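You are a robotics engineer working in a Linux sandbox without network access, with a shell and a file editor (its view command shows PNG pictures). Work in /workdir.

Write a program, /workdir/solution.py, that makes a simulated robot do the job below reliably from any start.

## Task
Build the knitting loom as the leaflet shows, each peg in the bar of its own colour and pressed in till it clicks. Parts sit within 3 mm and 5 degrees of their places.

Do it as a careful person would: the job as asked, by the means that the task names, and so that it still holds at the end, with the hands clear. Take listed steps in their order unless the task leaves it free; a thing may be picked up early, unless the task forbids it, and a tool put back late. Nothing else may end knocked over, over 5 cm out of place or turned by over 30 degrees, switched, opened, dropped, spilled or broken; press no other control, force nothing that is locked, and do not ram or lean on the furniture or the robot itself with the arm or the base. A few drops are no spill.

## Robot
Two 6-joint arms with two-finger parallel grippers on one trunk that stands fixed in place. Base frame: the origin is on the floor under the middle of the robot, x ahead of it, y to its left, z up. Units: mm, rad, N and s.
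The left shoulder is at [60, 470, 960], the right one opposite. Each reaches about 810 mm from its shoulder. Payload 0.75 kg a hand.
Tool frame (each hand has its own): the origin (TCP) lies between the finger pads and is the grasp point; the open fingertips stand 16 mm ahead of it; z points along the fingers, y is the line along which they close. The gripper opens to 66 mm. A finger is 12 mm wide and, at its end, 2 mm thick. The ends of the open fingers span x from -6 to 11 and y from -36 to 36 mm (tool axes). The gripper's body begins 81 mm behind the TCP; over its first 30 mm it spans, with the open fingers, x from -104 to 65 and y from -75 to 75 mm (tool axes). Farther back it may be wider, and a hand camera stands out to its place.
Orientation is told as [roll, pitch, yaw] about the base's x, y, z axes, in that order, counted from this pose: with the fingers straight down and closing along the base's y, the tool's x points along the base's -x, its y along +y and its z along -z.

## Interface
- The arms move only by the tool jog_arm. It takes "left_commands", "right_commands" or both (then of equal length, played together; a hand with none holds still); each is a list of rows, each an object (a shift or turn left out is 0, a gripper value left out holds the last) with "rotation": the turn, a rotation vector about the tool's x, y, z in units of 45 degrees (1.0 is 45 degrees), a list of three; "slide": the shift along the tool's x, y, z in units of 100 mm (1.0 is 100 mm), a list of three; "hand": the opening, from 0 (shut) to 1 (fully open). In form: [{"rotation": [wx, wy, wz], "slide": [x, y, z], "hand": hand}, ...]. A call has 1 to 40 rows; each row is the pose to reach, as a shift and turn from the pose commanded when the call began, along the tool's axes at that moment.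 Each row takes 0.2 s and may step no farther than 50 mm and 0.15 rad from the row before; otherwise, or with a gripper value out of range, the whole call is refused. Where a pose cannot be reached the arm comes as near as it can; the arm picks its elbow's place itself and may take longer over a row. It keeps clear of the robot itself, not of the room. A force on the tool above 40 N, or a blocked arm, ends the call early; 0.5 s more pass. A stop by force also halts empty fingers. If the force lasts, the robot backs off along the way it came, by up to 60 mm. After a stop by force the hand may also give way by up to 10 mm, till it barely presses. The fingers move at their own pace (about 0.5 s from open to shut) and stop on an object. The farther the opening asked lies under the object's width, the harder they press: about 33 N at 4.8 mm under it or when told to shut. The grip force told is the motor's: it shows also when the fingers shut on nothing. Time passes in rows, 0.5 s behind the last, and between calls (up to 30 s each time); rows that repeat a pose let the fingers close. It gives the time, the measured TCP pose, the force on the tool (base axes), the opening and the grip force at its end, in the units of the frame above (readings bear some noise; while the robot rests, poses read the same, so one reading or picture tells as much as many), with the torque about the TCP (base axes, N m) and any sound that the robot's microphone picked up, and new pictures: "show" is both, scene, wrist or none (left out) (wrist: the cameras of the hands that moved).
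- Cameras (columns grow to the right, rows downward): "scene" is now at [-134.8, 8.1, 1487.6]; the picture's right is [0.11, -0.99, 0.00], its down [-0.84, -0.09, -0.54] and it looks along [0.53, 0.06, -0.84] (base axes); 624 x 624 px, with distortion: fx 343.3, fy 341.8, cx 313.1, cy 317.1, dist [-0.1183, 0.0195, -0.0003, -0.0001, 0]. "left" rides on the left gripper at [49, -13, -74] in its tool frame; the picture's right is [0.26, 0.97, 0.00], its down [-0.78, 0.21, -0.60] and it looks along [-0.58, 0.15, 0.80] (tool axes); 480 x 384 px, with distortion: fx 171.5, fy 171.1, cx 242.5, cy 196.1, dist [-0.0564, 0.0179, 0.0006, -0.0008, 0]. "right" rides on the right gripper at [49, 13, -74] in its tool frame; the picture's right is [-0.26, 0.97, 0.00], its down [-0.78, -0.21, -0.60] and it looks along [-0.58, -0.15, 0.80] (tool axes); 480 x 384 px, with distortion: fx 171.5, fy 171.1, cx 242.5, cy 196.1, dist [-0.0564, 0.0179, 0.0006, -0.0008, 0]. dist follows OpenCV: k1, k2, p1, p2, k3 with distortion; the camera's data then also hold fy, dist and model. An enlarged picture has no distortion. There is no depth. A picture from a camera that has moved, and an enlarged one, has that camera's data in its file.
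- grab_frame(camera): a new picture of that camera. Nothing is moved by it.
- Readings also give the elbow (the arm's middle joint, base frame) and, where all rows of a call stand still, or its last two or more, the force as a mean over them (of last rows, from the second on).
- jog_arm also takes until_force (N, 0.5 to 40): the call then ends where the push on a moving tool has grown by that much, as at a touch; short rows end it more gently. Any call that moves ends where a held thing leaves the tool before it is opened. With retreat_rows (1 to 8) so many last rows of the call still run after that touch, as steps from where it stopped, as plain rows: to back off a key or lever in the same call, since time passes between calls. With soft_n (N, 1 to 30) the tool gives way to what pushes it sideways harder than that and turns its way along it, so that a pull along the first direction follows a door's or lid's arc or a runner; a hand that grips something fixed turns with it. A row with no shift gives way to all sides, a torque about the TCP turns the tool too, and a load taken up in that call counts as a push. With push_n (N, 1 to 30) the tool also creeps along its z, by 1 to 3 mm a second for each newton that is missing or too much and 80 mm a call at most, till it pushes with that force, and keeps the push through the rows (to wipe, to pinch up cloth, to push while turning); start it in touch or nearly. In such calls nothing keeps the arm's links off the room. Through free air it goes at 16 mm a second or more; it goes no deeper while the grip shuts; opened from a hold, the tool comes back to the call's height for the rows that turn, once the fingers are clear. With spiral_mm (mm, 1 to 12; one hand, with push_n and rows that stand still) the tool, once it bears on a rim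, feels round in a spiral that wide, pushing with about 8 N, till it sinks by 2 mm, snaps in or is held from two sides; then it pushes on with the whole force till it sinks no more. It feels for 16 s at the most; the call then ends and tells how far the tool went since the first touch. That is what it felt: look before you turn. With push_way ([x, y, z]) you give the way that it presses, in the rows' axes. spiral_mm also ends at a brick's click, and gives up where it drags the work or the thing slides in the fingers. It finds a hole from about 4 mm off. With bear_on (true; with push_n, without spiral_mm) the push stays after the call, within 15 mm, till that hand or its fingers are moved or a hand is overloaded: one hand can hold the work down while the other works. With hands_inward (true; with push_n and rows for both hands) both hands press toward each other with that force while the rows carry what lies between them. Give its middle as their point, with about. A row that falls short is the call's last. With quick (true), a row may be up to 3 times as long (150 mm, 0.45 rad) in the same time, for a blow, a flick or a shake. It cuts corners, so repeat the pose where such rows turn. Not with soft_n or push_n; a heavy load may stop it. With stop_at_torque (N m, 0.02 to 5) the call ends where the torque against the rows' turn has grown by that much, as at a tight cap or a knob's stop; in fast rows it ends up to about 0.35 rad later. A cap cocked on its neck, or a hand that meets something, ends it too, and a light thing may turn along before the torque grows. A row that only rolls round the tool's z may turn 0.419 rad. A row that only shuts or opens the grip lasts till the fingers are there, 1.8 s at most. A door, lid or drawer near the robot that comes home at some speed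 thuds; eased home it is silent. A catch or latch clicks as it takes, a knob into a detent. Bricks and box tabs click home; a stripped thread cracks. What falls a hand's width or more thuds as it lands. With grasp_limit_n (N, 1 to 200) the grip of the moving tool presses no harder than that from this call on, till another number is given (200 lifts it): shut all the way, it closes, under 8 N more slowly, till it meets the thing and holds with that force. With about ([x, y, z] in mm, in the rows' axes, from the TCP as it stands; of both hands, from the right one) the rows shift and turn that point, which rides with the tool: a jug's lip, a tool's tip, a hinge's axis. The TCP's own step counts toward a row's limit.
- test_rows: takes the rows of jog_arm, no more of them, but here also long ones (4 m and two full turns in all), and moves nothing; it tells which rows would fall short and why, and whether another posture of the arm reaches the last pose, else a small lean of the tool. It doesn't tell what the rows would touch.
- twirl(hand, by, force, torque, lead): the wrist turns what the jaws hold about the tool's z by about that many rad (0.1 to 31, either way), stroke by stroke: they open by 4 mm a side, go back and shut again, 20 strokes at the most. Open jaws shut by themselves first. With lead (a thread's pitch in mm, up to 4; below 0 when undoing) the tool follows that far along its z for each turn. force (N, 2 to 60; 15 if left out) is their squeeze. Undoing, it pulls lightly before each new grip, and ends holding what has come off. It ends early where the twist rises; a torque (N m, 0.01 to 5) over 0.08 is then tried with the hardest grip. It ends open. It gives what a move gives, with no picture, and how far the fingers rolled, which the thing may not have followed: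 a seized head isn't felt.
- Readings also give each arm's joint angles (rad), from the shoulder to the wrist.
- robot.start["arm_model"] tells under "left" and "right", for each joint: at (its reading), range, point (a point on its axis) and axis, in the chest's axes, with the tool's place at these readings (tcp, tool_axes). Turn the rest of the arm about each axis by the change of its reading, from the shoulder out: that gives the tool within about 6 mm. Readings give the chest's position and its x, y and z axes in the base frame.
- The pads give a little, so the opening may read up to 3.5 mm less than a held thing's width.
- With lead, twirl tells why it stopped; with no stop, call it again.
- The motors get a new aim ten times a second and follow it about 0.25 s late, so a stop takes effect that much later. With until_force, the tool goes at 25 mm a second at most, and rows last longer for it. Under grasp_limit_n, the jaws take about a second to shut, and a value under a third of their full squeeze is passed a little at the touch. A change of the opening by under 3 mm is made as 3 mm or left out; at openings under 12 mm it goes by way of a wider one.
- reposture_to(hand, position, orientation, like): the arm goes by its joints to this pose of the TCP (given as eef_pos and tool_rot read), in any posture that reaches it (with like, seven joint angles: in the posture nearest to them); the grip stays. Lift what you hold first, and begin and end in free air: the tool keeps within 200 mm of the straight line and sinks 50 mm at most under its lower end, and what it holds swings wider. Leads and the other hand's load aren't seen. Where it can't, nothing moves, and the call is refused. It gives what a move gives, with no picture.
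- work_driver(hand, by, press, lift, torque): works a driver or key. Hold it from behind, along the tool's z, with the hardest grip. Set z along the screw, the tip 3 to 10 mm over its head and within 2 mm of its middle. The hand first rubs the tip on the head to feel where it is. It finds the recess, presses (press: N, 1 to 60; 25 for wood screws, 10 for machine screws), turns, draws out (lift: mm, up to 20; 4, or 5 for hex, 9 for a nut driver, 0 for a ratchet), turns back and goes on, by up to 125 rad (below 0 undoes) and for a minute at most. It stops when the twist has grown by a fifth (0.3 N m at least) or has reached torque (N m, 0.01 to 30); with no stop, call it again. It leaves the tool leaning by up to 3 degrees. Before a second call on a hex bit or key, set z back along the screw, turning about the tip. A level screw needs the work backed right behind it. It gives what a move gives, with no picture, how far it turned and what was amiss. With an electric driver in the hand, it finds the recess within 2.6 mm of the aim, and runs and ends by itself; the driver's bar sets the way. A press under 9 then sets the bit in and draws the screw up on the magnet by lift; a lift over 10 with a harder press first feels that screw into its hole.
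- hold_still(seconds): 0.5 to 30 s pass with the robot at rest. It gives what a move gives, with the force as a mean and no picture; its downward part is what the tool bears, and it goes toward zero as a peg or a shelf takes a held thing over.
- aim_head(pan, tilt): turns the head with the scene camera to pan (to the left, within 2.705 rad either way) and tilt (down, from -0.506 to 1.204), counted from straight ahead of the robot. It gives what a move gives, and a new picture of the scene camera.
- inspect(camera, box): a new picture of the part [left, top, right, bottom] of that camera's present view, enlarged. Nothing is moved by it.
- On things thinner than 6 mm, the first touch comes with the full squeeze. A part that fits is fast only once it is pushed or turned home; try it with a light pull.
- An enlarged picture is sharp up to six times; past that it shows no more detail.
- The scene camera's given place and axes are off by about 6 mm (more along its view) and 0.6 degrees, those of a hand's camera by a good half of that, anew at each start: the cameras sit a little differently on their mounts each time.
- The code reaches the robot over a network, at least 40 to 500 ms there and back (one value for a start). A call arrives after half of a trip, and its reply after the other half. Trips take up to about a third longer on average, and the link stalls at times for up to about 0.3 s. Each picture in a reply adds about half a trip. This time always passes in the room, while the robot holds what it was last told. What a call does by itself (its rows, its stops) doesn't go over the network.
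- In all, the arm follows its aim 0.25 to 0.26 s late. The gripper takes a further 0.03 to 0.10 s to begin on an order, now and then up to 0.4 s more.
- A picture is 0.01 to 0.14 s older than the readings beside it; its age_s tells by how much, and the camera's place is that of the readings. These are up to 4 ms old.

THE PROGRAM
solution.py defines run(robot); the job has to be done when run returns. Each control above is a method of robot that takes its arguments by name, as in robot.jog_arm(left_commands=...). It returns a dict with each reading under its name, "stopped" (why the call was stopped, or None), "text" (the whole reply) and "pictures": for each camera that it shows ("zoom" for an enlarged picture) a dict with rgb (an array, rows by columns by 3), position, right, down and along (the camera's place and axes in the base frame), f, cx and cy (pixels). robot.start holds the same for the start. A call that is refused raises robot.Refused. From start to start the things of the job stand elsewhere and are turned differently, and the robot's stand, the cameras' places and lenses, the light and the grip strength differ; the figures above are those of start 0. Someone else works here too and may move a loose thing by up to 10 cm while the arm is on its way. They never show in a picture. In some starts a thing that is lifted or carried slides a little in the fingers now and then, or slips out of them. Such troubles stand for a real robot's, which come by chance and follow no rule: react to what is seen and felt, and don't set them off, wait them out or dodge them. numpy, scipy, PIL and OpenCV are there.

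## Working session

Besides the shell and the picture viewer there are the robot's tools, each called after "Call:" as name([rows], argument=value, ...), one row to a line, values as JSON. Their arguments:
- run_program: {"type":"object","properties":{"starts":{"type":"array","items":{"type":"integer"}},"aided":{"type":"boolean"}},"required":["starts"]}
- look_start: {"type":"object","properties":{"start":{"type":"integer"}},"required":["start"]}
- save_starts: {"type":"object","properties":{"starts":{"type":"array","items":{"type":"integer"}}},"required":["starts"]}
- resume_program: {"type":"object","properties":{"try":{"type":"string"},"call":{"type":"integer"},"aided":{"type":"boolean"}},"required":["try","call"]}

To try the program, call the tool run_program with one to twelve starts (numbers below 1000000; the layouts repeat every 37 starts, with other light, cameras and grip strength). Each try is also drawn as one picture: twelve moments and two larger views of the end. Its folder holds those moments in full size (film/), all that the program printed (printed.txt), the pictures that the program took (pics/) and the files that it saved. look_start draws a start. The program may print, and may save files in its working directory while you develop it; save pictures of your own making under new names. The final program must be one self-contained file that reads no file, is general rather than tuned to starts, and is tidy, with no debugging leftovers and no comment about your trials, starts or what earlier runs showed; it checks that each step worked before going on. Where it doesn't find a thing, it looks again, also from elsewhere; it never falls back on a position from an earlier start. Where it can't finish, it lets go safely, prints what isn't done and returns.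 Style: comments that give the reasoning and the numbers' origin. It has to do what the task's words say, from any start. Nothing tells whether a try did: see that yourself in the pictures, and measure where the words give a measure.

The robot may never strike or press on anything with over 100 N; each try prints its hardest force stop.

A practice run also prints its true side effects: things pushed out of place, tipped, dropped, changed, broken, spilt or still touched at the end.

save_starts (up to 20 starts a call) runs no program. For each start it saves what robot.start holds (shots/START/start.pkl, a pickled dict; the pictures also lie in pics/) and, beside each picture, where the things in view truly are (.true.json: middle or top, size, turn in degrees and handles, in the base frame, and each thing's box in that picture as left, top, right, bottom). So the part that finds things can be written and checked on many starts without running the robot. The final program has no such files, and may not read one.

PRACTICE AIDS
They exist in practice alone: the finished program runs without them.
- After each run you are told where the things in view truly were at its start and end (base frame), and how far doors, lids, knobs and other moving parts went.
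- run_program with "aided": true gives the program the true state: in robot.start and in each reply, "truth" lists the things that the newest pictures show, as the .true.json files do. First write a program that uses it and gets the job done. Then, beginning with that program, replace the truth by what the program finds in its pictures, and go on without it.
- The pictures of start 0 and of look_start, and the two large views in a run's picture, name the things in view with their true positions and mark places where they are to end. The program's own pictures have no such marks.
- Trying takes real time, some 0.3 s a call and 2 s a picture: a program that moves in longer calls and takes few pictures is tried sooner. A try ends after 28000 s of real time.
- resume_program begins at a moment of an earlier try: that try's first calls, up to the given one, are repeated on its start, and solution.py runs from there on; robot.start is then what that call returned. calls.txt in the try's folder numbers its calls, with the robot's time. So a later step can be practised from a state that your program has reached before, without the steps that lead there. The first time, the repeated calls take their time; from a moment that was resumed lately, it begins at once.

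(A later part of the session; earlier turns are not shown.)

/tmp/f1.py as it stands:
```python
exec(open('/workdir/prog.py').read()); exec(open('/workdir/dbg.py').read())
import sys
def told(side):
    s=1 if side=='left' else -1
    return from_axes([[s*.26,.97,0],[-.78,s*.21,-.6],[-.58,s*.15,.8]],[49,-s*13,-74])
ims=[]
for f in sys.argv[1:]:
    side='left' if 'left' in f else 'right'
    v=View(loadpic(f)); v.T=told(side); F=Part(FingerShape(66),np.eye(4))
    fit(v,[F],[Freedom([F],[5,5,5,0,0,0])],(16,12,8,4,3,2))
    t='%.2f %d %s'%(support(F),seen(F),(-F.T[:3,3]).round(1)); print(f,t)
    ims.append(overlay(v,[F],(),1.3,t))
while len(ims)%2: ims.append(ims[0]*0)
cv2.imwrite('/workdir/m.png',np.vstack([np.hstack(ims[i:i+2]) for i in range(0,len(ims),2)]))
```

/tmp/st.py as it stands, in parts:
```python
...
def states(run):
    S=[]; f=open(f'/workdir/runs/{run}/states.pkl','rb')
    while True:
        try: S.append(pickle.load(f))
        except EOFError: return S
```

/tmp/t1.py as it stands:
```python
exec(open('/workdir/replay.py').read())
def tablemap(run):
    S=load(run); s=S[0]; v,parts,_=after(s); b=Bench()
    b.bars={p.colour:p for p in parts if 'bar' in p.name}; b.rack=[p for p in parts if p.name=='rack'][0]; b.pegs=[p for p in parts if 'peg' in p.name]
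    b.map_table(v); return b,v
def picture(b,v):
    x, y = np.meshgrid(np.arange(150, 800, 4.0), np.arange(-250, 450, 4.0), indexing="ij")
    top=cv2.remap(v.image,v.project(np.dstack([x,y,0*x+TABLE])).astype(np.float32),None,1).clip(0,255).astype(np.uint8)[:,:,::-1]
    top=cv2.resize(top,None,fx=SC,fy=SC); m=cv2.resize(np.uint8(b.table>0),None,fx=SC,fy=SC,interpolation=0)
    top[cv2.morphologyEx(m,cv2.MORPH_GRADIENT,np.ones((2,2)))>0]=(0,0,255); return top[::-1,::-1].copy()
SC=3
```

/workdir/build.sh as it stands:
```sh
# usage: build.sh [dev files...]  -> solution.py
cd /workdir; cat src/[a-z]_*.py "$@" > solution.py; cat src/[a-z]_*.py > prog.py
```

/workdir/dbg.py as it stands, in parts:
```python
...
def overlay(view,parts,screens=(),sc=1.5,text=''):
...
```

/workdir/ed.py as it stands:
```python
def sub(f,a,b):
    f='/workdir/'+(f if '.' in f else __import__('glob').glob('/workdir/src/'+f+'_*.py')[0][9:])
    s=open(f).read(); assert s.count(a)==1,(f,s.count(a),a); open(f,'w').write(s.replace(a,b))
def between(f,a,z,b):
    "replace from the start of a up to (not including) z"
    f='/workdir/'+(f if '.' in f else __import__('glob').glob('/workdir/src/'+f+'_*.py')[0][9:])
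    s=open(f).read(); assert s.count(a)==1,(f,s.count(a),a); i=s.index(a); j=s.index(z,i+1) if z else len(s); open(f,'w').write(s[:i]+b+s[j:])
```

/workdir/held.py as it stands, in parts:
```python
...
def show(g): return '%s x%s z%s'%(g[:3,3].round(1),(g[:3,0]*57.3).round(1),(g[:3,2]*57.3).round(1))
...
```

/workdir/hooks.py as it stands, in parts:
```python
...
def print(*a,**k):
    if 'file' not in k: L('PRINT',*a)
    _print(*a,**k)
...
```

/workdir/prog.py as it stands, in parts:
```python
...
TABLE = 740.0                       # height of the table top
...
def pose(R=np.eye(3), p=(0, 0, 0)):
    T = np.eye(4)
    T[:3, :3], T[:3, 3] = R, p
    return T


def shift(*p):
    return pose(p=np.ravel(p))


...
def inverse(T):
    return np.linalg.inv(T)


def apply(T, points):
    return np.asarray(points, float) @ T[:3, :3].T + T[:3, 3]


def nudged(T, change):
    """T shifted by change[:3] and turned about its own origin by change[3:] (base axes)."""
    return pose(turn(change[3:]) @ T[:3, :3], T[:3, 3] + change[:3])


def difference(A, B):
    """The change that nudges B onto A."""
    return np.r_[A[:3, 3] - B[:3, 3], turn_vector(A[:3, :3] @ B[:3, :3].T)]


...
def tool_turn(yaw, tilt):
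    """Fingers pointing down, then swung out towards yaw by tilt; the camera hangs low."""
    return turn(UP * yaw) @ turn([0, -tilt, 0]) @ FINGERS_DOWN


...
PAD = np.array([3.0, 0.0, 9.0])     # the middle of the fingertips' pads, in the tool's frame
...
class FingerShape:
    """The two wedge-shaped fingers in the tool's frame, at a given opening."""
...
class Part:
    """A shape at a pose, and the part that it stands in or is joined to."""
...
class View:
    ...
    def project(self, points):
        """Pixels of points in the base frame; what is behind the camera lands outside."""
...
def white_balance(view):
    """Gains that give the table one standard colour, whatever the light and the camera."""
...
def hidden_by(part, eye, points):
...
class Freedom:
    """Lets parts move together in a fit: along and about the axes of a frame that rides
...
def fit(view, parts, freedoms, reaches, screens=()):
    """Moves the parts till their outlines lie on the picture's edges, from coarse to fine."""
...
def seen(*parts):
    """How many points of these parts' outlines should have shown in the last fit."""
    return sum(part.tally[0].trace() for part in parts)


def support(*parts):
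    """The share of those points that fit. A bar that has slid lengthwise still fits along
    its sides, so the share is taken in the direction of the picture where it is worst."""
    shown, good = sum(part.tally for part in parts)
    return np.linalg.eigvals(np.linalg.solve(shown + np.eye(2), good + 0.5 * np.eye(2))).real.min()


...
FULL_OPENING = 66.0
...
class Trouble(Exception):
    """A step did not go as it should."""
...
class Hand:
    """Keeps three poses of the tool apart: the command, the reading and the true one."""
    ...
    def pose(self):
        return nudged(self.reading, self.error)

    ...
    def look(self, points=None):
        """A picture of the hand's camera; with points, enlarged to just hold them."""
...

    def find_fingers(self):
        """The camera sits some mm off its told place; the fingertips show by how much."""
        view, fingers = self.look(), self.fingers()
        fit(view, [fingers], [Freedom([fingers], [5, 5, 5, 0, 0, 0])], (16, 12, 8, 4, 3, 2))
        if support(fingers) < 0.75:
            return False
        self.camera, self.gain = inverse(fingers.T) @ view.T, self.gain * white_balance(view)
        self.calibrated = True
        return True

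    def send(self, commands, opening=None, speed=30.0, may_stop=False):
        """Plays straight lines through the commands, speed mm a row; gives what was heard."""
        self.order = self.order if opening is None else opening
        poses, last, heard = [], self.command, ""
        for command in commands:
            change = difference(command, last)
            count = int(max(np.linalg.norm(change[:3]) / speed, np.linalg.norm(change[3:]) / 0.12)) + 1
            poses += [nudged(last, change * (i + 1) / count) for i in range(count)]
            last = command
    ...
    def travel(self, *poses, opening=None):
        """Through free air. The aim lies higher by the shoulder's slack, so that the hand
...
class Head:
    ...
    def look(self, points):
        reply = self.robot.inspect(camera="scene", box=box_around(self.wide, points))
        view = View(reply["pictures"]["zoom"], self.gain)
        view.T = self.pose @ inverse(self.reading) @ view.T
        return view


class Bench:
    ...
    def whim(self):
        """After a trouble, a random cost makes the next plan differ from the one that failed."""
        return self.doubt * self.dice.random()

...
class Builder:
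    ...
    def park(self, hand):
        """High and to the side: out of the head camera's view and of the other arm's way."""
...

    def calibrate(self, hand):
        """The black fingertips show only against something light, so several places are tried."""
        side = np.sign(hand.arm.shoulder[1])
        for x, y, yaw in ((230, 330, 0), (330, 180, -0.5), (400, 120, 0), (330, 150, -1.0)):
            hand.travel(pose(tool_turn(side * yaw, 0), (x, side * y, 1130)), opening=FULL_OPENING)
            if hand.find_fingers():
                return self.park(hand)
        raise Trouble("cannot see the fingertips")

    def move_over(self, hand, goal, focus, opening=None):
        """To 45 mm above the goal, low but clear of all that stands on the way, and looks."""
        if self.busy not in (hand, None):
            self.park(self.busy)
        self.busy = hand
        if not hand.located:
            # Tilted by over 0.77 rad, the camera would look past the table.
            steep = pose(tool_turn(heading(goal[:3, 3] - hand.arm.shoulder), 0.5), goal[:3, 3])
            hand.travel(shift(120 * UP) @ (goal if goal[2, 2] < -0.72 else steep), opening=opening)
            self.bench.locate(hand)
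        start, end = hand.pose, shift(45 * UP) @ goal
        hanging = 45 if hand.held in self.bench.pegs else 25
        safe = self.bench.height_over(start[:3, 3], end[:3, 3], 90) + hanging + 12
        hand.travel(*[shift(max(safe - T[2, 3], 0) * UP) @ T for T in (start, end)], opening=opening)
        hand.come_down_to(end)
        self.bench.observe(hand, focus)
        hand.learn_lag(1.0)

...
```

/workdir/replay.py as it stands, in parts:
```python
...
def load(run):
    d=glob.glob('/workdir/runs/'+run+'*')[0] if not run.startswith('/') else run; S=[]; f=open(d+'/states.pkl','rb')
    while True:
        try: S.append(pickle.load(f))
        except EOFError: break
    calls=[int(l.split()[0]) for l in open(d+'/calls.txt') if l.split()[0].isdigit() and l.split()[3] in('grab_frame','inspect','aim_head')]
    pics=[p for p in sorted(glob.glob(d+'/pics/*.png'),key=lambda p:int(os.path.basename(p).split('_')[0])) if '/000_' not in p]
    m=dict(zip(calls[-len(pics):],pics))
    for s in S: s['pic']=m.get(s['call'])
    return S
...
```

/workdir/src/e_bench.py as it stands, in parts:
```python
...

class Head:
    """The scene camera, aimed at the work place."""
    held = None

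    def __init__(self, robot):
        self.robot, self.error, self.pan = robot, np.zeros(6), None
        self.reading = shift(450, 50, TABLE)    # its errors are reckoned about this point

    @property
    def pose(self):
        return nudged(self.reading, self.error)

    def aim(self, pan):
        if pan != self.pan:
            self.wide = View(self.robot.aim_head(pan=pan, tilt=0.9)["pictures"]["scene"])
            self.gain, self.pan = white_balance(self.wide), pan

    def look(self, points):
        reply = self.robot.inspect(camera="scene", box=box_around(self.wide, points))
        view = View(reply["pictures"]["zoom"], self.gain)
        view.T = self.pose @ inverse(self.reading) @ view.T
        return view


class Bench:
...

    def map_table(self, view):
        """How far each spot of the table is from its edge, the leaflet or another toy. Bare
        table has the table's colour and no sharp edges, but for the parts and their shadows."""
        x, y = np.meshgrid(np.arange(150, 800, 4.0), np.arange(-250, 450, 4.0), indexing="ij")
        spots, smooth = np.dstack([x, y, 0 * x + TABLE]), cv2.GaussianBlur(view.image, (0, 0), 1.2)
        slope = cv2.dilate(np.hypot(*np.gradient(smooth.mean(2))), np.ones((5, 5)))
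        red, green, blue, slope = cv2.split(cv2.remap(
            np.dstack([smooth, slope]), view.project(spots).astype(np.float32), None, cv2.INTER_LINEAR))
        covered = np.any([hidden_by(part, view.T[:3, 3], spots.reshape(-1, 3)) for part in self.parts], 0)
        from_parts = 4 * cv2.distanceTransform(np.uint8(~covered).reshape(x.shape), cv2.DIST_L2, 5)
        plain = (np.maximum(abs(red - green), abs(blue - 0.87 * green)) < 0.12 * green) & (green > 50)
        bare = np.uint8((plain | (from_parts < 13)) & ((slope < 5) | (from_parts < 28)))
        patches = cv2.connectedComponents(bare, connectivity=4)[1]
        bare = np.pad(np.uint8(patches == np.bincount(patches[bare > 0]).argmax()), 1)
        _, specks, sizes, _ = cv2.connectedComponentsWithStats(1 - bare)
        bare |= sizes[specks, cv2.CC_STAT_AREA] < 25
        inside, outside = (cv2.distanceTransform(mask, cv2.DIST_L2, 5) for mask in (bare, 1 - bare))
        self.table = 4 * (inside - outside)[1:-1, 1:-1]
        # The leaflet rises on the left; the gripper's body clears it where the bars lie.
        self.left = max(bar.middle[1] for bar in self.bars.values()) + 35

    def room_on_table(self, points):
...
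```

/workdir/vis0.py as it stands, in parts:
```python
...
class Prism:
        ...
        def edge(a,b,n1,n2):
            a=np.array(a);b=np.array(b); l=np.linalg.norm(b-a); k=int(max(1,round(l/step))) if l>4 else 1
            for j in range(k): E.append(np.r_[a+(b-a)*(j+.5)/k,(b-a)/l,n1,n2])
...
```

View /workdir/m.png

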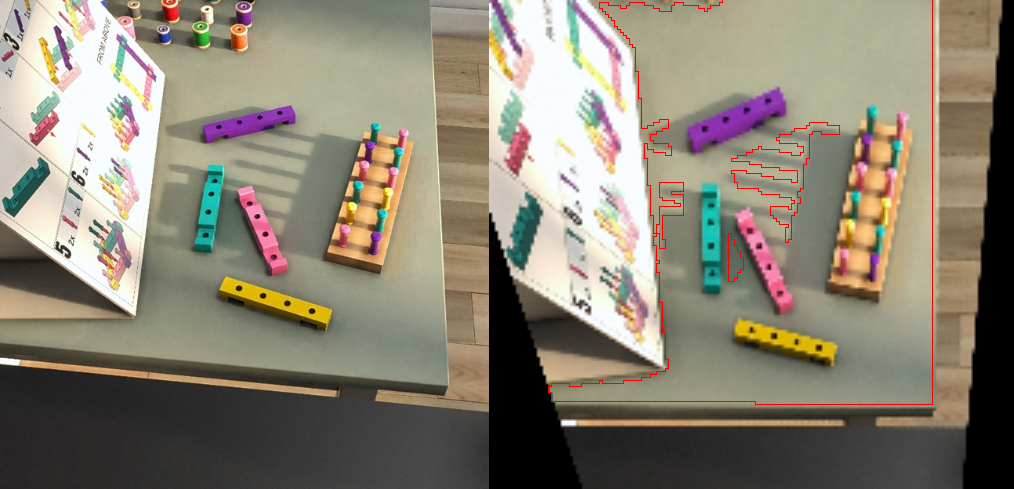

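```bash
cd /workdir; cat > e1.py <<'E'
from ed import *
between('e','    def map_table','        inside, outside =','''    def map_table(self, view):
        """How far each spot of the table is from its edge, the leaflet or another toy. Bare
        table has the table's colour and no sharp edges, but for the parts and for shadows."""
        x, y = np.meshgrid(np.arange(150, 800, 4.0), np.arange(-250, 450, 4.0), indexing="ij")
        spots, smooth = np.dstack([x, y, 0 * x + TABLE]), cv2.GaussianBlur(view.image, (0, 0), 1.2)
        slope = cv2.dilate(np.hypot(*np.gradient(smooth.mean(2))), np.ones((5, 5)))
        red, green, blue, slope = cv2.split(cv2.remap(
            np.dstack([smooth, slope]), view.project(spots).astype(np.float32), None, cv2.INTER_LINEAR))
        covered = np.any([hidden_by(part, view.T[:3, 3], spots.reshape(-1, 3)) for part in self.parts], 0)
        from_parts = distance_from(covered.reshape(x.shape))
        tint = np.maximum(abs(red - green), abs(blue - 0.87 * green)) / (green + 1) + (green < 50)
        bare = np.uint8(((tint < 0.12) | (from_parts < 13)) & ((slope < 5) | (from_parts < 28)))
        patches = cv2.connectedComponents(bare, connectivity=4)[1]
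        bare = patches == np.bincount(patches[bare > 0]).argmax()
        # A low sun draws shadows 200 mm long; unlike an edge, they have bare table all round.
        enclosed = distance_from(distance_from(np.pad(bare, 20)) > 70)[20:-20, 20:-20] > 70
        bare = np.pad(bare | enclosed & (tint < 0.2), 1)
        _, specks, sizes, _ = cv2.connectedComponentsWithStats(np.uint8(~bare))
        bare |= sizes[specks, cv2.CC_STAT_AREA] < 25
        self.table = (distance_from(~bare) - distance_from(bare))[1:-1, 1:-1]
''')
between('e','        inside, outside =','        # The leaflet rises on the left','')
sub('e','''class Head:''','''def distance_from(cells):
    """For each cell of the table's map, how many mm it is from the nearest of these."""
    return 4 * cv2.distanceTransform(np.uint8(~cells), cv2.DIST_L2, 5)


class Head:''')
E
cp src/e_bench.py /tmp/e_old.py; python3 e1.py; rm e1.py; sh build.sh dbg.py hooks.py; sed -n '/def map_table/,/def room_on/p' src/e_bench.py | tail -12
cat > /tmp/t3.py <<'E'
exec(open('/tmp/t1.py').read())
SC=1; ims=[]; seenS=set()
src=open('/tmp/e_old.py').read(); ns=dict(globals()); exec(src,ns); old=ns['Bench'].map_table
for d in sorted(glob.glob('/workdir/runs/0[34]*_*')):
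    st=d.split('start')[1]
    if st in seenS or not os.path.exists(d+'/states.pkl'): continue
    try: b,v=tablemap(d)
    except Exception as e: continue
    if v.size[0]!=624: continue
    seenS.add(st); new=b.table; im=picture(b,v); old(b,v); gain=((new>18)&(b.table<=18))[25:125,25:130].sum(); lost=((new<=18)&(b.table>18)).sum()
    cv2.putText(im,'%s +%d'%(st,gain),(2,160),0,.4,(255,255,255)); ims.append((gain,lost,im))
print(len(ims),sorted(i[0] for i in ims)[-20:],max(i[1] for i in ims))
ims=[i[2] for i in sorted(ims,key=lambda i:-i[0])[:24]]
cv2.imwrite('/workdir/m.png',cv2.resize(np.vstack([np.hstack(ims[i:i+6]) for i in range(0,24,6)]),None,fx=1.4,fy=1.4))
E
time python3 /tmp/t3.py
```

```text
        patches = cv2.connectedComponents(bare, connectivity=4)[1]
        bare = patches == np.bincount(patches[bare > 0]).argmax()
        # A low sun draws shadows 200 mm long; unlike an edge, they have bare table all round.
        enclosed = distance_from(distance_from(np.pad(bare, 20)) > 70)[20:-20, 20:-20] > 70
        bare = np.pad(bare | enclosed & (tint < 0.2), 1)
        _, specks, sizes, _ = cv2.connectedComponentsWithStats(np.uint8(~bare))
        bare |= sizes[specks, cv2.CC_STAT_AREA] < 25
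        self.table = (distance_from(~bare) - distance_from(bare))[1:-1, 1:-1]
        # The leaflet rises on the left; the gripper's body clears it where the bars lie.
        self.left = max(bar.middle[1] for bar in self.bars.values()) + 35

    def room_on_table(self, points):
60 [np.int64(74), np.int64(75), np.int64(75), np.int64(79), np.int64(86), np.int64(95), np.int64(95), np.int64(97), np.int64(100), np.int64(101), np.int64(101), np.int64(104), np.int64(104), np.int64(104), np.int64(105), np.int64(108), np.int64(110), np.int64(116), np.int64(151), np.int64(1825)] 0
real	0m8.399s
user	0m8.249s
sys	0m0.256s
```

View /workdir/m.png

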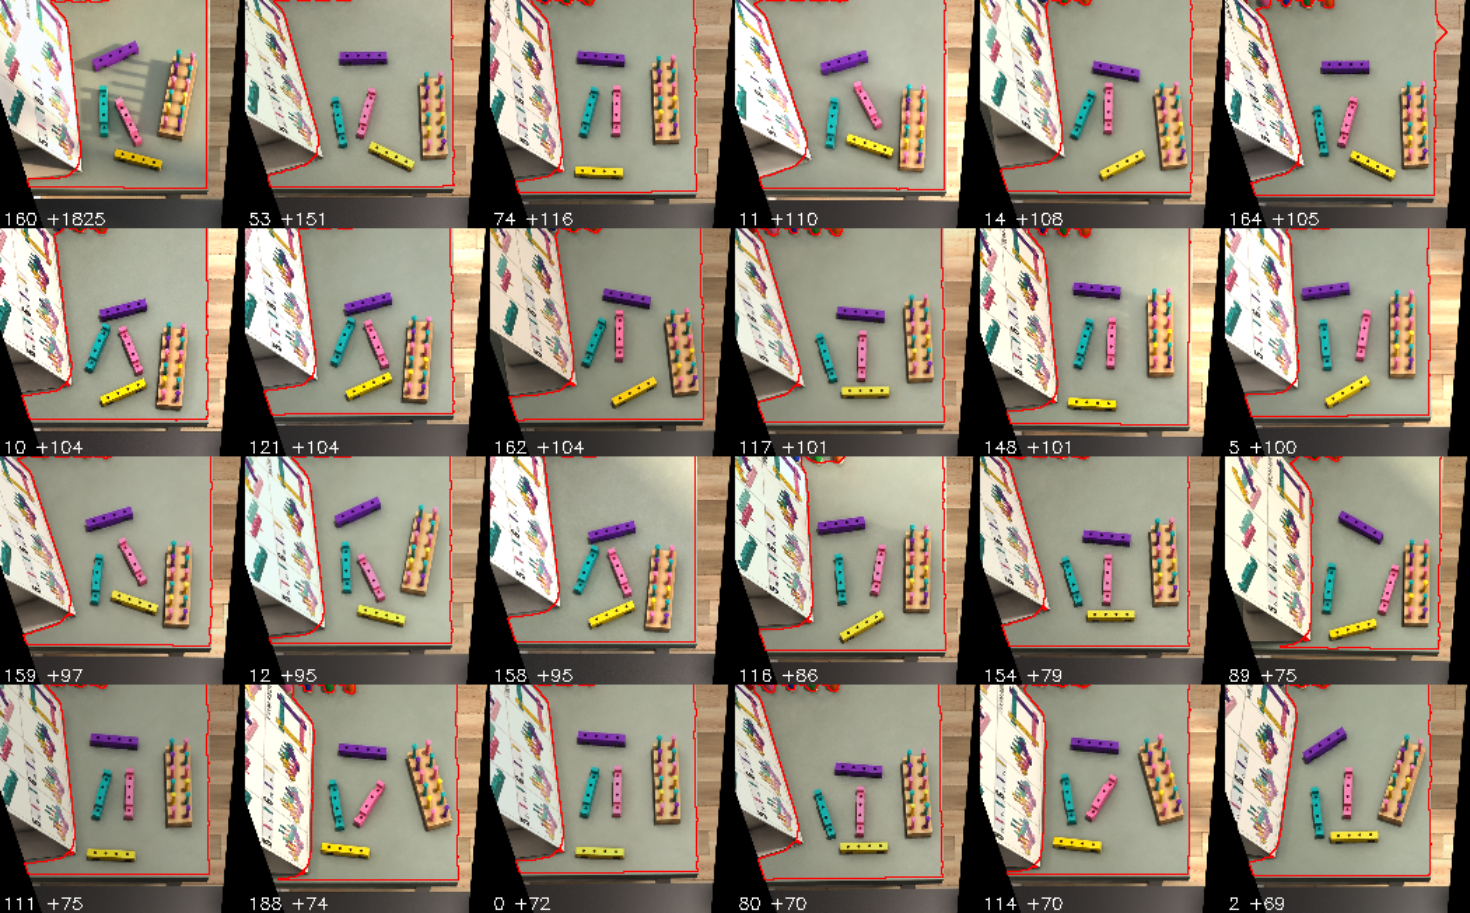

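```bash
cd /workdir; sed -i 's/\[20:-20, 20:-20\] > 70/[20:-20, 20:-20] > 79/; s/np.pad(bare, 20)) > 70)/np.pad(bare, 20)) > 70)/' src/e_bench.py; grep -n "enclosed =" src/e_bench.py; cat > /tmp/f2.py <<'E'
import glob,re,numpy as np
O=[];seen=set();tries=[]
for d in sorted(glob.glob('/workdir/runs/0[234]*_*'))[::-1]:
    st=d.split('start')[1]
    try: t=open(d+'/log.txt').read()
    except: continue
    m=re.findall(r'find_fingers (True|False) \[(.*?)\]',t)
    if st in seen or not m: continue
    seen.add(st); O+=[[float(x) for x in v.split()] for ok,v in m if ok=='True']; tries.append(''.join(o[0] for o,_ in m))
O=np.array(O); O[:,1]=abs(O[:,1]); al=O@[-.58,0,.8]
print(len(O),O.mean(0),O.std(0),np.sort(al).round(1)[[0,1,2,3,-4,-3,-2,-1]],al.std())
from collections import Counter; print(Counter(t[:12] for t in tries))
E
python3 /tmp/f2.py; p=runs/042_start189/pics; python3 /tmp/f1.py $p/002_left.png $p/007_left.png $p/009_left.png $p/012_left.png
```

```text
289:        enclosed = distance_from(distance_from(np.pad(bare, 20)) > 70)[20:-20, 20:-20] > 79
142 [-0.48112676  1.93802817 -0.64035211] [2.83562376 1.43550808 3.71919789] [-10.7 -10.5 -10.2  -7.1   8.    9.    9.1  11.7] 4.031471646621909
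Counter({'FTT': 37, 'TT': 29, 'FFTT': 2, 'FFFFFFFFFTT': 1, 'FFFFFFFFFFFF': 1, 'FTFT': 1, 'TFT': 1})
runs/042_start189/pics/002_left.png 0.47 49 [-2.3 -0.6  3.3]
runs/042_start189/pics/007_left.png 0.46 49 [-2.1 -0.6  2.9]
runs/042_start189/pics/009_left.png 0.47 49 [-2.2 -0.5  3.2]
runs/042_start189/pics/012_left.png 0.44 49 [-2.2 -0.5  3.2]
```

View /workdir/m.png

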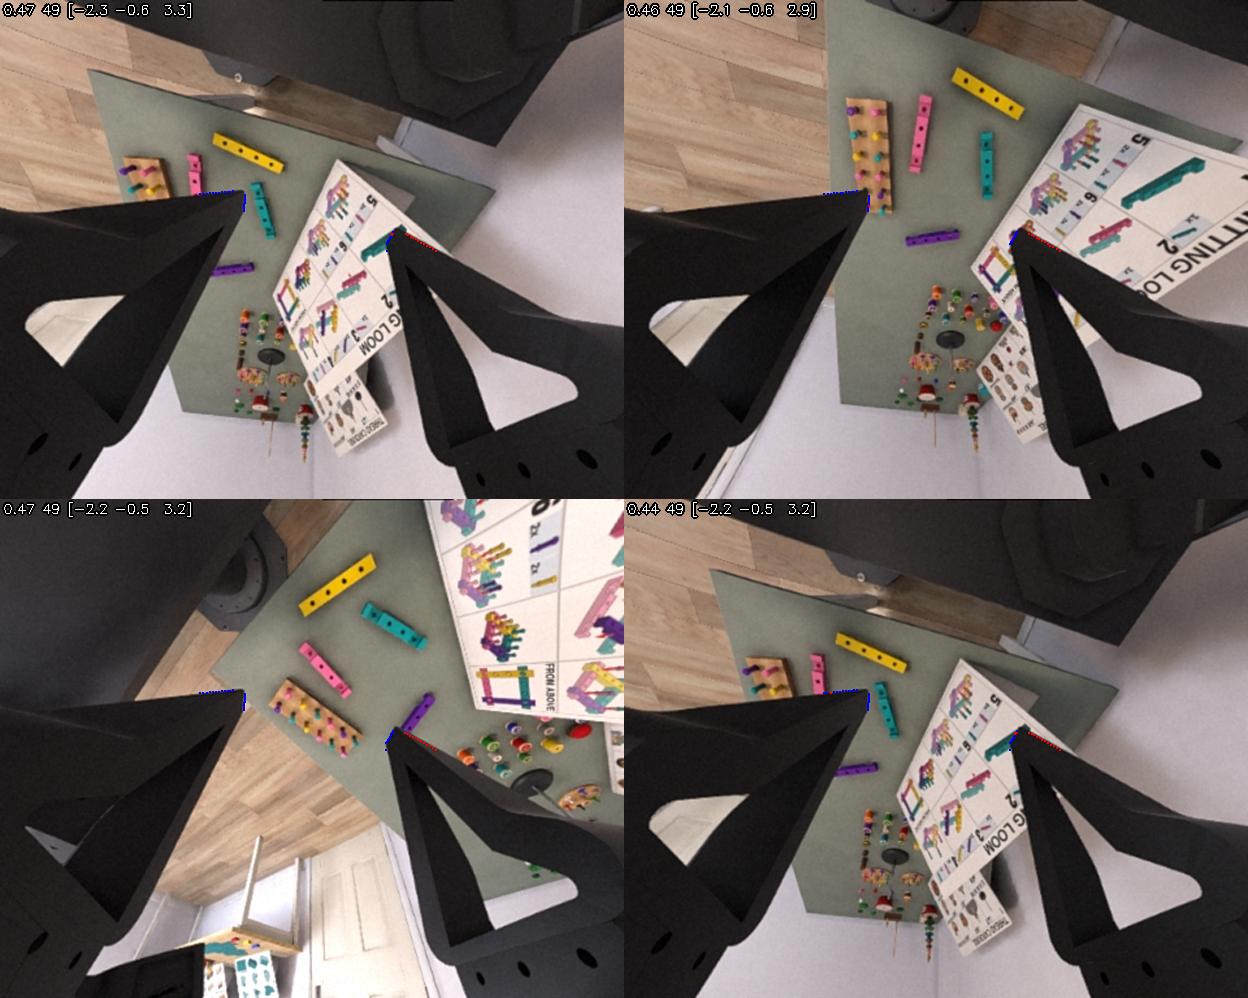

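Call:
save_starts(starts=[222,223,224,225,226,227,228,229,230,231,232,233,234,235,236,237,238,160,161,189])

```text
shots/222: start.pkl, pics/000_scene.true.json, pics/000_right.true.json, pics/000_left.true.json
shots/223: start.pkl, pics/000_scene.true.json, pics/000_right.true.json, pics/000_left.true.json
shots/224: start.pkl, pics/000_scene.true.json, pics/000_right.true.json, pics/000_left.true.json
shots/225: start.pkl, pics/000_scene.true.json, pics/000_right.true.json, pics/000_left.true.json
shots/226: start.pkl, pics/000_scene.true.json, pics/000_right.true.json, pics/000_left.true.json
shots/227: start.pkl, pics/000_scene.true.json, pics/000_right.true.json, pics/000_left.true.json
shots/228: start.pkl, pics/000_scene.true.json, pics/000_right.true.json, pics/000_left.true.json
shots/229: start.pkl, pics/000_scene.true.json, pics/000_right.true.json, pics/000_left.true.json
shots/230: start.pkl, pics/000_scene.true.json, pics/000_right.true.json, pics/000_left.true.json
shots/231: start.pkl, pics/000_scene.true.json, pics/000_right.true.json, pics/000_left.true.json
shots/232: start.pkl, pics/000_scene.true.json, pics/000_right.true.json, pics/000_left.true.json
shots/233: start.pkl, pics/000_scene.true.json, pics/000_right.true.json, pics/000_left.true.json
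shots/234: start.pkl, pics/000_scene.true.json, pics/000_right.true.json, pics/000_left.true.json
shots/235: start.pkl, pics/000_scene.true.json, pics/000_right.true.json, pics/000_left.true.json
shots/236: start.pkl, pics/000_scene.true.json, pics/000_right.true.json, pics/000_left.true.json
shots/237: start.pkl, pics/000_scene.true.json, pics/000_right.true.json, pics/000_left.true.json
shots/238: start.pkl, pics/000_scene.true.json, pics/000_right.true.json, pics/000_left.true.json
shots/160: start.pkl, pics/000_scene.true.json, pics/000_right.true.json, pics/000_left.true.json
shots/161: start.pkl, pics/000_scene.true.json, pics/000_right.true.json, pics/000_left.true.json
shots/189: start.pkl, pics/000_scene.true.json, pics/000_right.true.json, pics/000_left.true.json
```

Call:
save_starts(starts=[259,260,261,262,263,264,265,266,267,268,269,270,271,272,273,274,275,276,277,278])

```text
shots/259: start.pkl, pics/000_scene.true.json, pics/000_right.true.json, pics/000_left.true.json
shots/260: start.pkl, pics/000_scene.true.json, pics/000_right.true.json, pics/000_left.true.json
shots/261: start.pkl, pics/000_scene.true.json, pics/000_right.true.json, pics/000_left.true.json
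shots/262: start.pkl, pics/000_scene.true.json, pics/000_right.true.json, pics/000_left.true.json
shots/263: start.pkl, pics/000_scene.true.json, pics/000_right.true.json, pics/000_left.true.json
shots/264: start.pkl, pics/000_scene.true.json, pics/000_right.true.json, pics/000_left.true.json
shots/265: start.pkl, pics/000_scene.true.json, pics/000_right.true.json, pics/000_left.true.json
shots/266: start.pkl, pics/000_scene.true.json, pics/000_right.true.json, pics/000_left.true.json
shots/267: start.pkl, pics/000_scene.true.json, pics/000_right.true.json, pics/000_left.true.json
shots/268: start.pkl, pics/000_scene.true.json, pics/000_right.true.json, pics/000_left.true.json
shots/269: start.pkl, pics/000_scene.true.json, pics/000_right.true.json, pics/000_left.true.json
shots/270: start.pkl, pics/000_scene.true.json, pics/000_right.true.json, pics/000_left.true.json
shots/271: start.pkl, pics/000_scene.true.json, pics/000_right.true.json, pics/000_left.true.json
shots/272: start.pkl, pics/000_scene.true.json, pics/000_right.true.json, pics/000_left.true.json
shots/273: start.pkl, pics/000_scene.true.json, pics/000_right.true.json, pics/000_left.true.json
shots/274: start.pkl, pics/000_scene.true.json, pics/000_right.true.json, pics/000_left.true.json
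shots/275: start.pkl, pics/000_scene.true.json, pics/000_right.true.json, pics/000_left.true.json
shots/276: start.pkl, pics/000_scene.true.json, pics/000_right.true.json, pics/000_left.true.json
shots/277: start.pkl, pics/000_scene.true.json, pics/000_right.true.json, pics/000_left.true.json
shots/278: start.pkl, pics/000_scene.true.json, pics/000_right.true.json, pics/000_left.true.json
```

Call:
save_starts(starts=[296,297,298,299,300,301,302,303,304,305,306,307,308,309,310,311,312,313,314,315])

```text
shots/296: start.pkl, pics/000_scene.true.json, pics/000_right.true.json, pics/000_left.true.json
shots/297: start.pkl, pics/000_scene.true.json, pics/000_right.true.json, pics/000_left.true.json
shots/298: start.pkl, pics/000_scene.true.json, pics/000_right.true.json, pics/000_left.true.json
shots/299: start.pkl, pics/000_scene.true.json, pics/000_right.true.json, pics/000_left.true.json
shots/300: start.pkl, pics/000_scene.true.json, pics/000_right.true.json, pics/000_left.true.json
start 301: the simulator could not run this start; take another
shots/302: start.pkl, pics/000_scene.true.json, pics/000_right.true.json, pics/000_left.true.json
shots/303: start.pkl, pics/000_scene.true.json, pics/000_right.true.json, pics/000_left.true.json
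shots/304: start.pkl, pics/000_scene.true.json, pics/000_right.true.json, pics/000_left.true.json
shots/305: start.pkl, pics/000_scene.true.json, pics/000_right.true.json, pics/000_left.true.json
shots/306: start.pkl, pics/000_scene.true.json, pics/000_right.true.json, pics/000_left.true.json
shots/307: start.pkl, pics/000_scene.true.json, pics/000_right.true.json, pics/000_left.true.json
shots/308: start.pkl, pics/000_scene.true.json, pics/000_right.true.json, pics/000_left.true.json
shots/309: start.pkl, pics/000_scene.true.json, pics/000_right.true.json, pics/000_left.true.json
shots/310: start.pkl, pics/000_scene.true.json, pics/000_right.true.json, pics/000_left.true.json
shots/311: start.pkl, pics/000_scene.true.json, pics/000_right.true.json, pics/000_left.true.json
shots/312: start.pkl, pics/000_scene.true.json, pics/000_right.true.json, pics/000_left.true.json
shots/313: start.pkl, pics/000_scene.true.json, pics/000_right.true.json, pics/000_left.true.json
shots/314: start.pkl, pics/000_scene.true.json, pics/000_right.true.json, pics/000_left.true.json
shots/315: start.pkl, pics/000_scene.true.json, pics/000_right.true.json, pics/000_left.true.json
```

```bash
cd /workdir; cat > e1.py <<'E'
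from ed import *
between('d','    def find_fingers','    def send','''    def find_fingers(self, view):
        """The camera sits up to 15 mm off its told place, mostly along its view, and a degree
        askew. The fingertips show by how much."""
        tries = [self.fingers() for _ in range(5)]
        for fingers, nearer in zip(tries, (0, 6, -6, 12, -12)):
            fingers.T = shift(-nearer * view.T[:3, 2]) @ fingers.T
            fit(view, [fingers], [Freedom([fingers], [5, 5, 5, 0.012, 0.012, 0.012])], (16, 12, 8, 4, 3, 2))
        fingers = max(tries, key=support)
        if support(fingers) > 0.75:
            self.camera, self.gain = inverse(fingers.T) @ view.T, self.gain * white_balance(view)
            self.calibrated = True
        return self.calibrated

''')
sub('g','if hand.find_fingers():','if hand.find_fingers(hand.look()):')
E
python3 e1.py; rm e1.py; sh build.sh dbg.py hooks.py; cat > /tmp/f3.py <<'E'
exec(open('/workdir/prog.py').read()); exec(open('/workdir/dbg.py').read())
from multiprocessing import Pool
cv2.setNumThreads(1)
class R: pass
def one(f):
    r=R(); r.start=pickle.load(open(f,'rb')); out=[]
    for side in('left','right'):
        h=Hand(r,side); v=h.wide; F=h.fingers()
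        fit(v,[F],[Freedom([F],[5,5,5,0,0,0])],(16,12,8,4,3,2)); old=support(F)
        h.gain=np.ones(3); ok=h.find_fingers(v); F2=Part(FingerShape(66),v.T@inverse(h.camera)); fit(v,[F2],[Freedom([F2],[1e-4]*3+[0]*3)],(2,))
        d=difference(h.camera,h.told_camera); Rc=h.told_camera[:3,:3]
        out.append((int(f.split('/')[-2]),side=='left',old,ok,support(F2),*(d[:3]@Rc),*(d[3:]@Rc*57.3),np.linalg.norm(apply(inverse(F.T)@F2.T,PAD)-PAD),v.image.mean()))
    return out
A=np.array(sum(Pool(2).map(one,sorted(glob.glob('/workdir/shots/*/start.pkl'))),[]),float)
print(len(A),'old ok',(A[:,2]>.75).sum(),'new ok',A[:,3].sum())
for s in(1,0):
    B=A[(A[:,1]==s)&(A[:,3]>0)]; print(s,len(B),B[:,5:11].mean(0),B[:,5:11].std(0),abs(B[:,5:11]).max(0),'shift',B[B[:,2]>.75,11].max())
print(A[(A[:,3]==0)][:,[0,1,2,4,12]].round(2).tolist()); print(A[(A[:,3]==1)&(A[:,2]<.75)][:,[0,1,2,4,5,6,7,10]].round(1))
E
time python3 /tmp/f3.py
```

```text
158 old ok 151 new ok 157.0
1 79 [-0.31  0.79 -1.32 -0.01 -0.    0.04] [2.16 2.16 4.08 0.07 0.05 0.25] [ 4.79  4.91 12.55  0.2   0.12  1.11] shift 7.089033678099349
0 78 [ 0.55  1.04  0.42 -0.03  0.    0.03] [2.35 2.32 4.42 0.05 0.06 0.2 ] [ 5.55  6.58 11.73  0.15  0.15  0.52] shift 1.8615938322796974
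[[11.0, 0.0, 0.61, 0.02, 122.56]]
[[ 10.    1.    0.7   0.8  -1.7  -1.3  -5.2   0.2]
 [ 18.    1.    0.7   0.9  -1.3   3.2   8.1  -0.4]
 [260.    1.    0.7   0.8   0.7   2.1   3.6   0.1]
 [261.    0.    0.7   0.9   4.4   2.3   9.3  -0.1]
 [303.    1.    0.5   1.    1.5   1.   -2.7   0.6]
 [310.    1.    0.5   1.    0.    3.3  -4.1   0.5]]
real	0m13.265s
user	0m25.441s
sys	0m0.407s
```

```bash
cd /workdir; cat >> /tmp/f3.py <<'E'
print(A[(A[:,11]>1)|np.isin(A[:,0],(161,189))][:,[0,1,2,4,5,6,7,10,11]].round(2)); ims=[]
for a in A[np.argsort(-A[:,11]*A[:,3])[:6]]:
    r=R(); r.start=pickle.load(open('/workdir/shots/%d/start.pkl'%a[0],'rb')); h=Hand(r,'left' if a[1] else 'right'); v=h.wide; F=h.fingers()
    fit(v,[F],[Freedom([F],[5,5,5,0,0,0])],(16,12,8,4,3,2)); h.find_fingers(v); F2=Part(FingerShape(66),v.T@inverse(h.camera))
    ims.append(np.hstack([overlay(v,[f],(),2.5)[330:560,330:960] for f in(F,F2)]))
cv2.imwrite('/workdir/m.png',np.vstack(ims))
E
python3 /tmp/f3.py | tail -n +12
```

```text
 [160.     1.     0.87   0.83   1.24  -1.78   0.59  -0.12   1.47]
 [161.     1.     0.94   0.94   0.15   3.84  12.55   0.22   1.77]
 [161.     0.     0.98   0.98  -3.42   3.65  -3.78  -0.23   0.09]
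 [189.     1.     0.86   0.9   -1.44   0.62   3.95   0.48   0.11]
 [189.     0.     0.98   0.98   4.61   1.68   1.18   0.39   0.11]
 [226.     0.     0.83   0.98   2.05  -1.67   8.13  -0.15   1.86]
 [261.     0.     0.71   0.9    4.44   2.3    9.33  -0.05   1.81]
 [297.     1.     0.9    0.94   0.39  -1.73  -6.29  -1.11   7.09]
 [  7.     1.     0.81   0.81  -0.28  -2.7   -0.49   0.26   2.12]]
```

View /workdir/m.png

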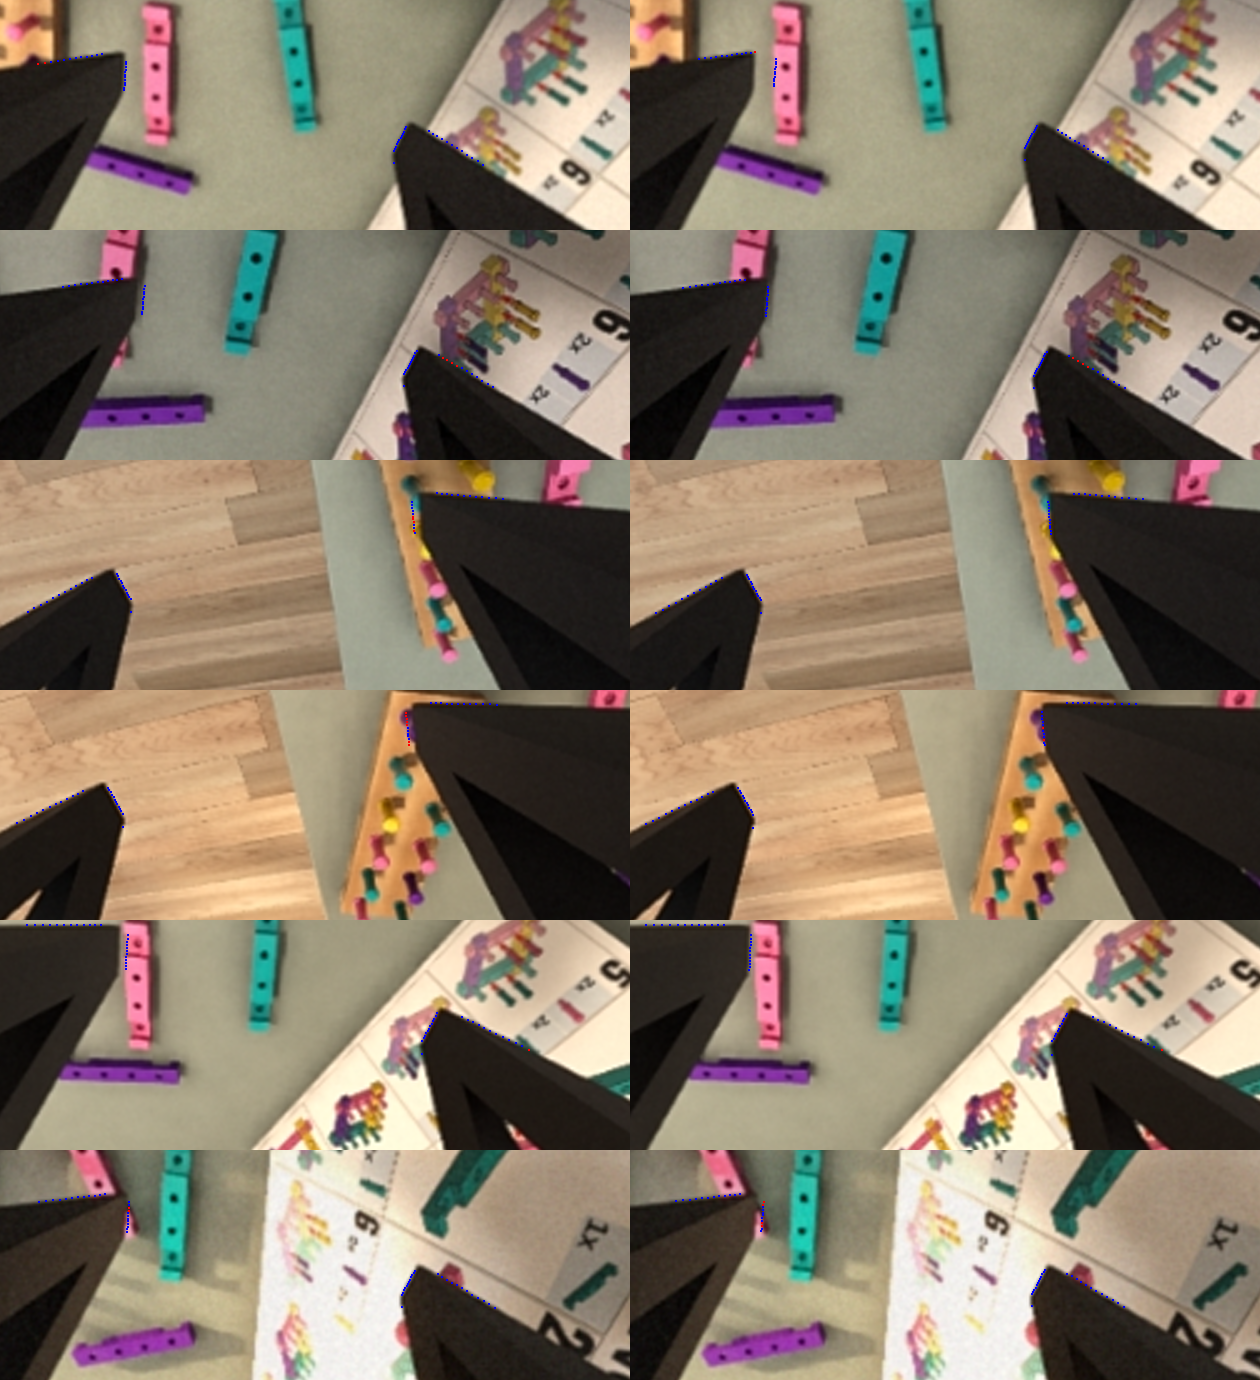

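```bash
cd /workdir; cat > e1.py <<'E'
from ed import *
between('d','    def find_fingers','    def send','''    def find_camera(self, view):
        """The camera sits up to 15 mm off its told place, mostly along its view, and a degree
        askew. The black fingertips show where it is; None if they do not show."""
        view = copy(view)
        view.T = self.told_camera
        view.image = 2 * np.minimum(view.image.max(2, keepdims=True), 110).repeat(3, 2)     # black or not
        tries = [Part(FingerShape(self.opening), shift(depth * view.T[:3, 2])) for depth in (0, 8, -8)]
        for fingers in tries:
            fit(view, [fingers], [Freedom([fingers], np.repeat([5, 0.012], 3))], (16, 12, 8, 4, 3, 2))
        fingers = max(tries, key=support)
        return inverse(fingers.T) @ view.T if support(fingers) > 0.7 else None

''')
between('g','    def calibrate','    def move_over','''    def calibrate(self, hand):
        """The fingertips show only against something light, and what lies behind them can
        pass for their edge. So the pictures from two places have to agree."""
        side, cameras = np.sign(hand.arm.shoulder[1]), []
        for x, y, yaw in ((230, 330, 0), (330, 180, -0.5), (400, 120, 0), (330, 150, -1.0), (370, 200, -0.2)):
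            place = x + 15 * self.bench.whim(), side * y, 1130
            hand.travel(pose(tool_turn(side * yaw, 0), place), opening=FULL_OPENING)
            view = hand.look()
            camera = hand.find_camera(view)
            if camera is None:
                continue
            for other in cameras:
                if np.linalg.norm(apply(other @ inverse(camera), PAD) - PAD) < 0.7:
                    hand.camera = nudged(camera, difference(other, camera) / 2)
                    hand.gain, hand.calibrated = white_balance(view), True
                    return self.park(hand)
            cameras.append(camera)
        raise Trouble("cannot see the fingertips")

''')
E
python3 e1.py; rm e1.py; sed -i "s/^logged(Hand,'find_fingers'.*/logged(Hand,'find_camera',lambda a,r:'None' if r is None else f'{a[0].side} {(difference(r,a[0].told_camera)*S6)} pad {apply(a[0].told_camera@inverse(r),PAD)-PAD}')/" hooks.py; sh build.sh dbg.py hooks.py; cat > /tmp/f3.py <<'E'
exec(open('/workdir/prog.py').read()); exec(open('/workdir/dbg.py').read())
from multiprocessing import Pool
cv2.setNumThreads(1)
class R: pass
def both(f,side):
    r=R(); r.start=pickle.load(open(f,'rb')); h=Hand(r,side); v=h.wide; F=h.fingers()
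    fit(v,[F],[Freedom([F],[5,5,5,0,0,0])],(16,12,8,4,3,2)); c=h.find_camera(v)
    return h,v,F,c,Part(FingerShape(66),v.T@inverse(h.told_camera if c is None else c))
def one(f):
    out=[]
    for side in('left','right'):
        h,v,F,c,F2=both(f,side); out.append((int(f.split('/')[-2]),side=='left',support(F),c is not None,*(apply(inverse(F.T)@F2.T,PAD)-PAD)))
    return out
A=np.array(sum(Pool(2).map(one,sorted(glob.glob('/workdir/shots/*/start.pkl'))),[]),float); sh=np.linalg.norm(A[:,4:],axis=1)*A[:,3]
print(len(A),'old ok',(A[:,2]>.75).sum(),'new ok',A[:,3].sum(),A[A[:,3]==0][:,:3].tolist(),np.median(A[:,4:],0),np.sort(sh)[-12:]); ims=[]
for a in A[np.argsort(-sh)[:7]]:
    h,v,F,c,F2=both('/workdir/shots/%d/start.pkl'%a[0],'left' if a[1] else 'right')
    ims.append(np.hstack([overlay(v,[f],(),2.5)[330:530,330:960] for f in(F,F2)]))
cv2.imwrite('/workdir/m.png',np.vstack(ims))
E
time python3 /tmp/f3.py
```

```text
158 old ok 151 new ok 158.0 [] [ 0.01  0.   -0.04] [0.31 0.39 0.4  0.48 0.48 0.81 0.86 1.72 1.75 1.83 2.09 2.51]
real	0m11.559s
user	0m21.001s
sys	0m0.468s
```

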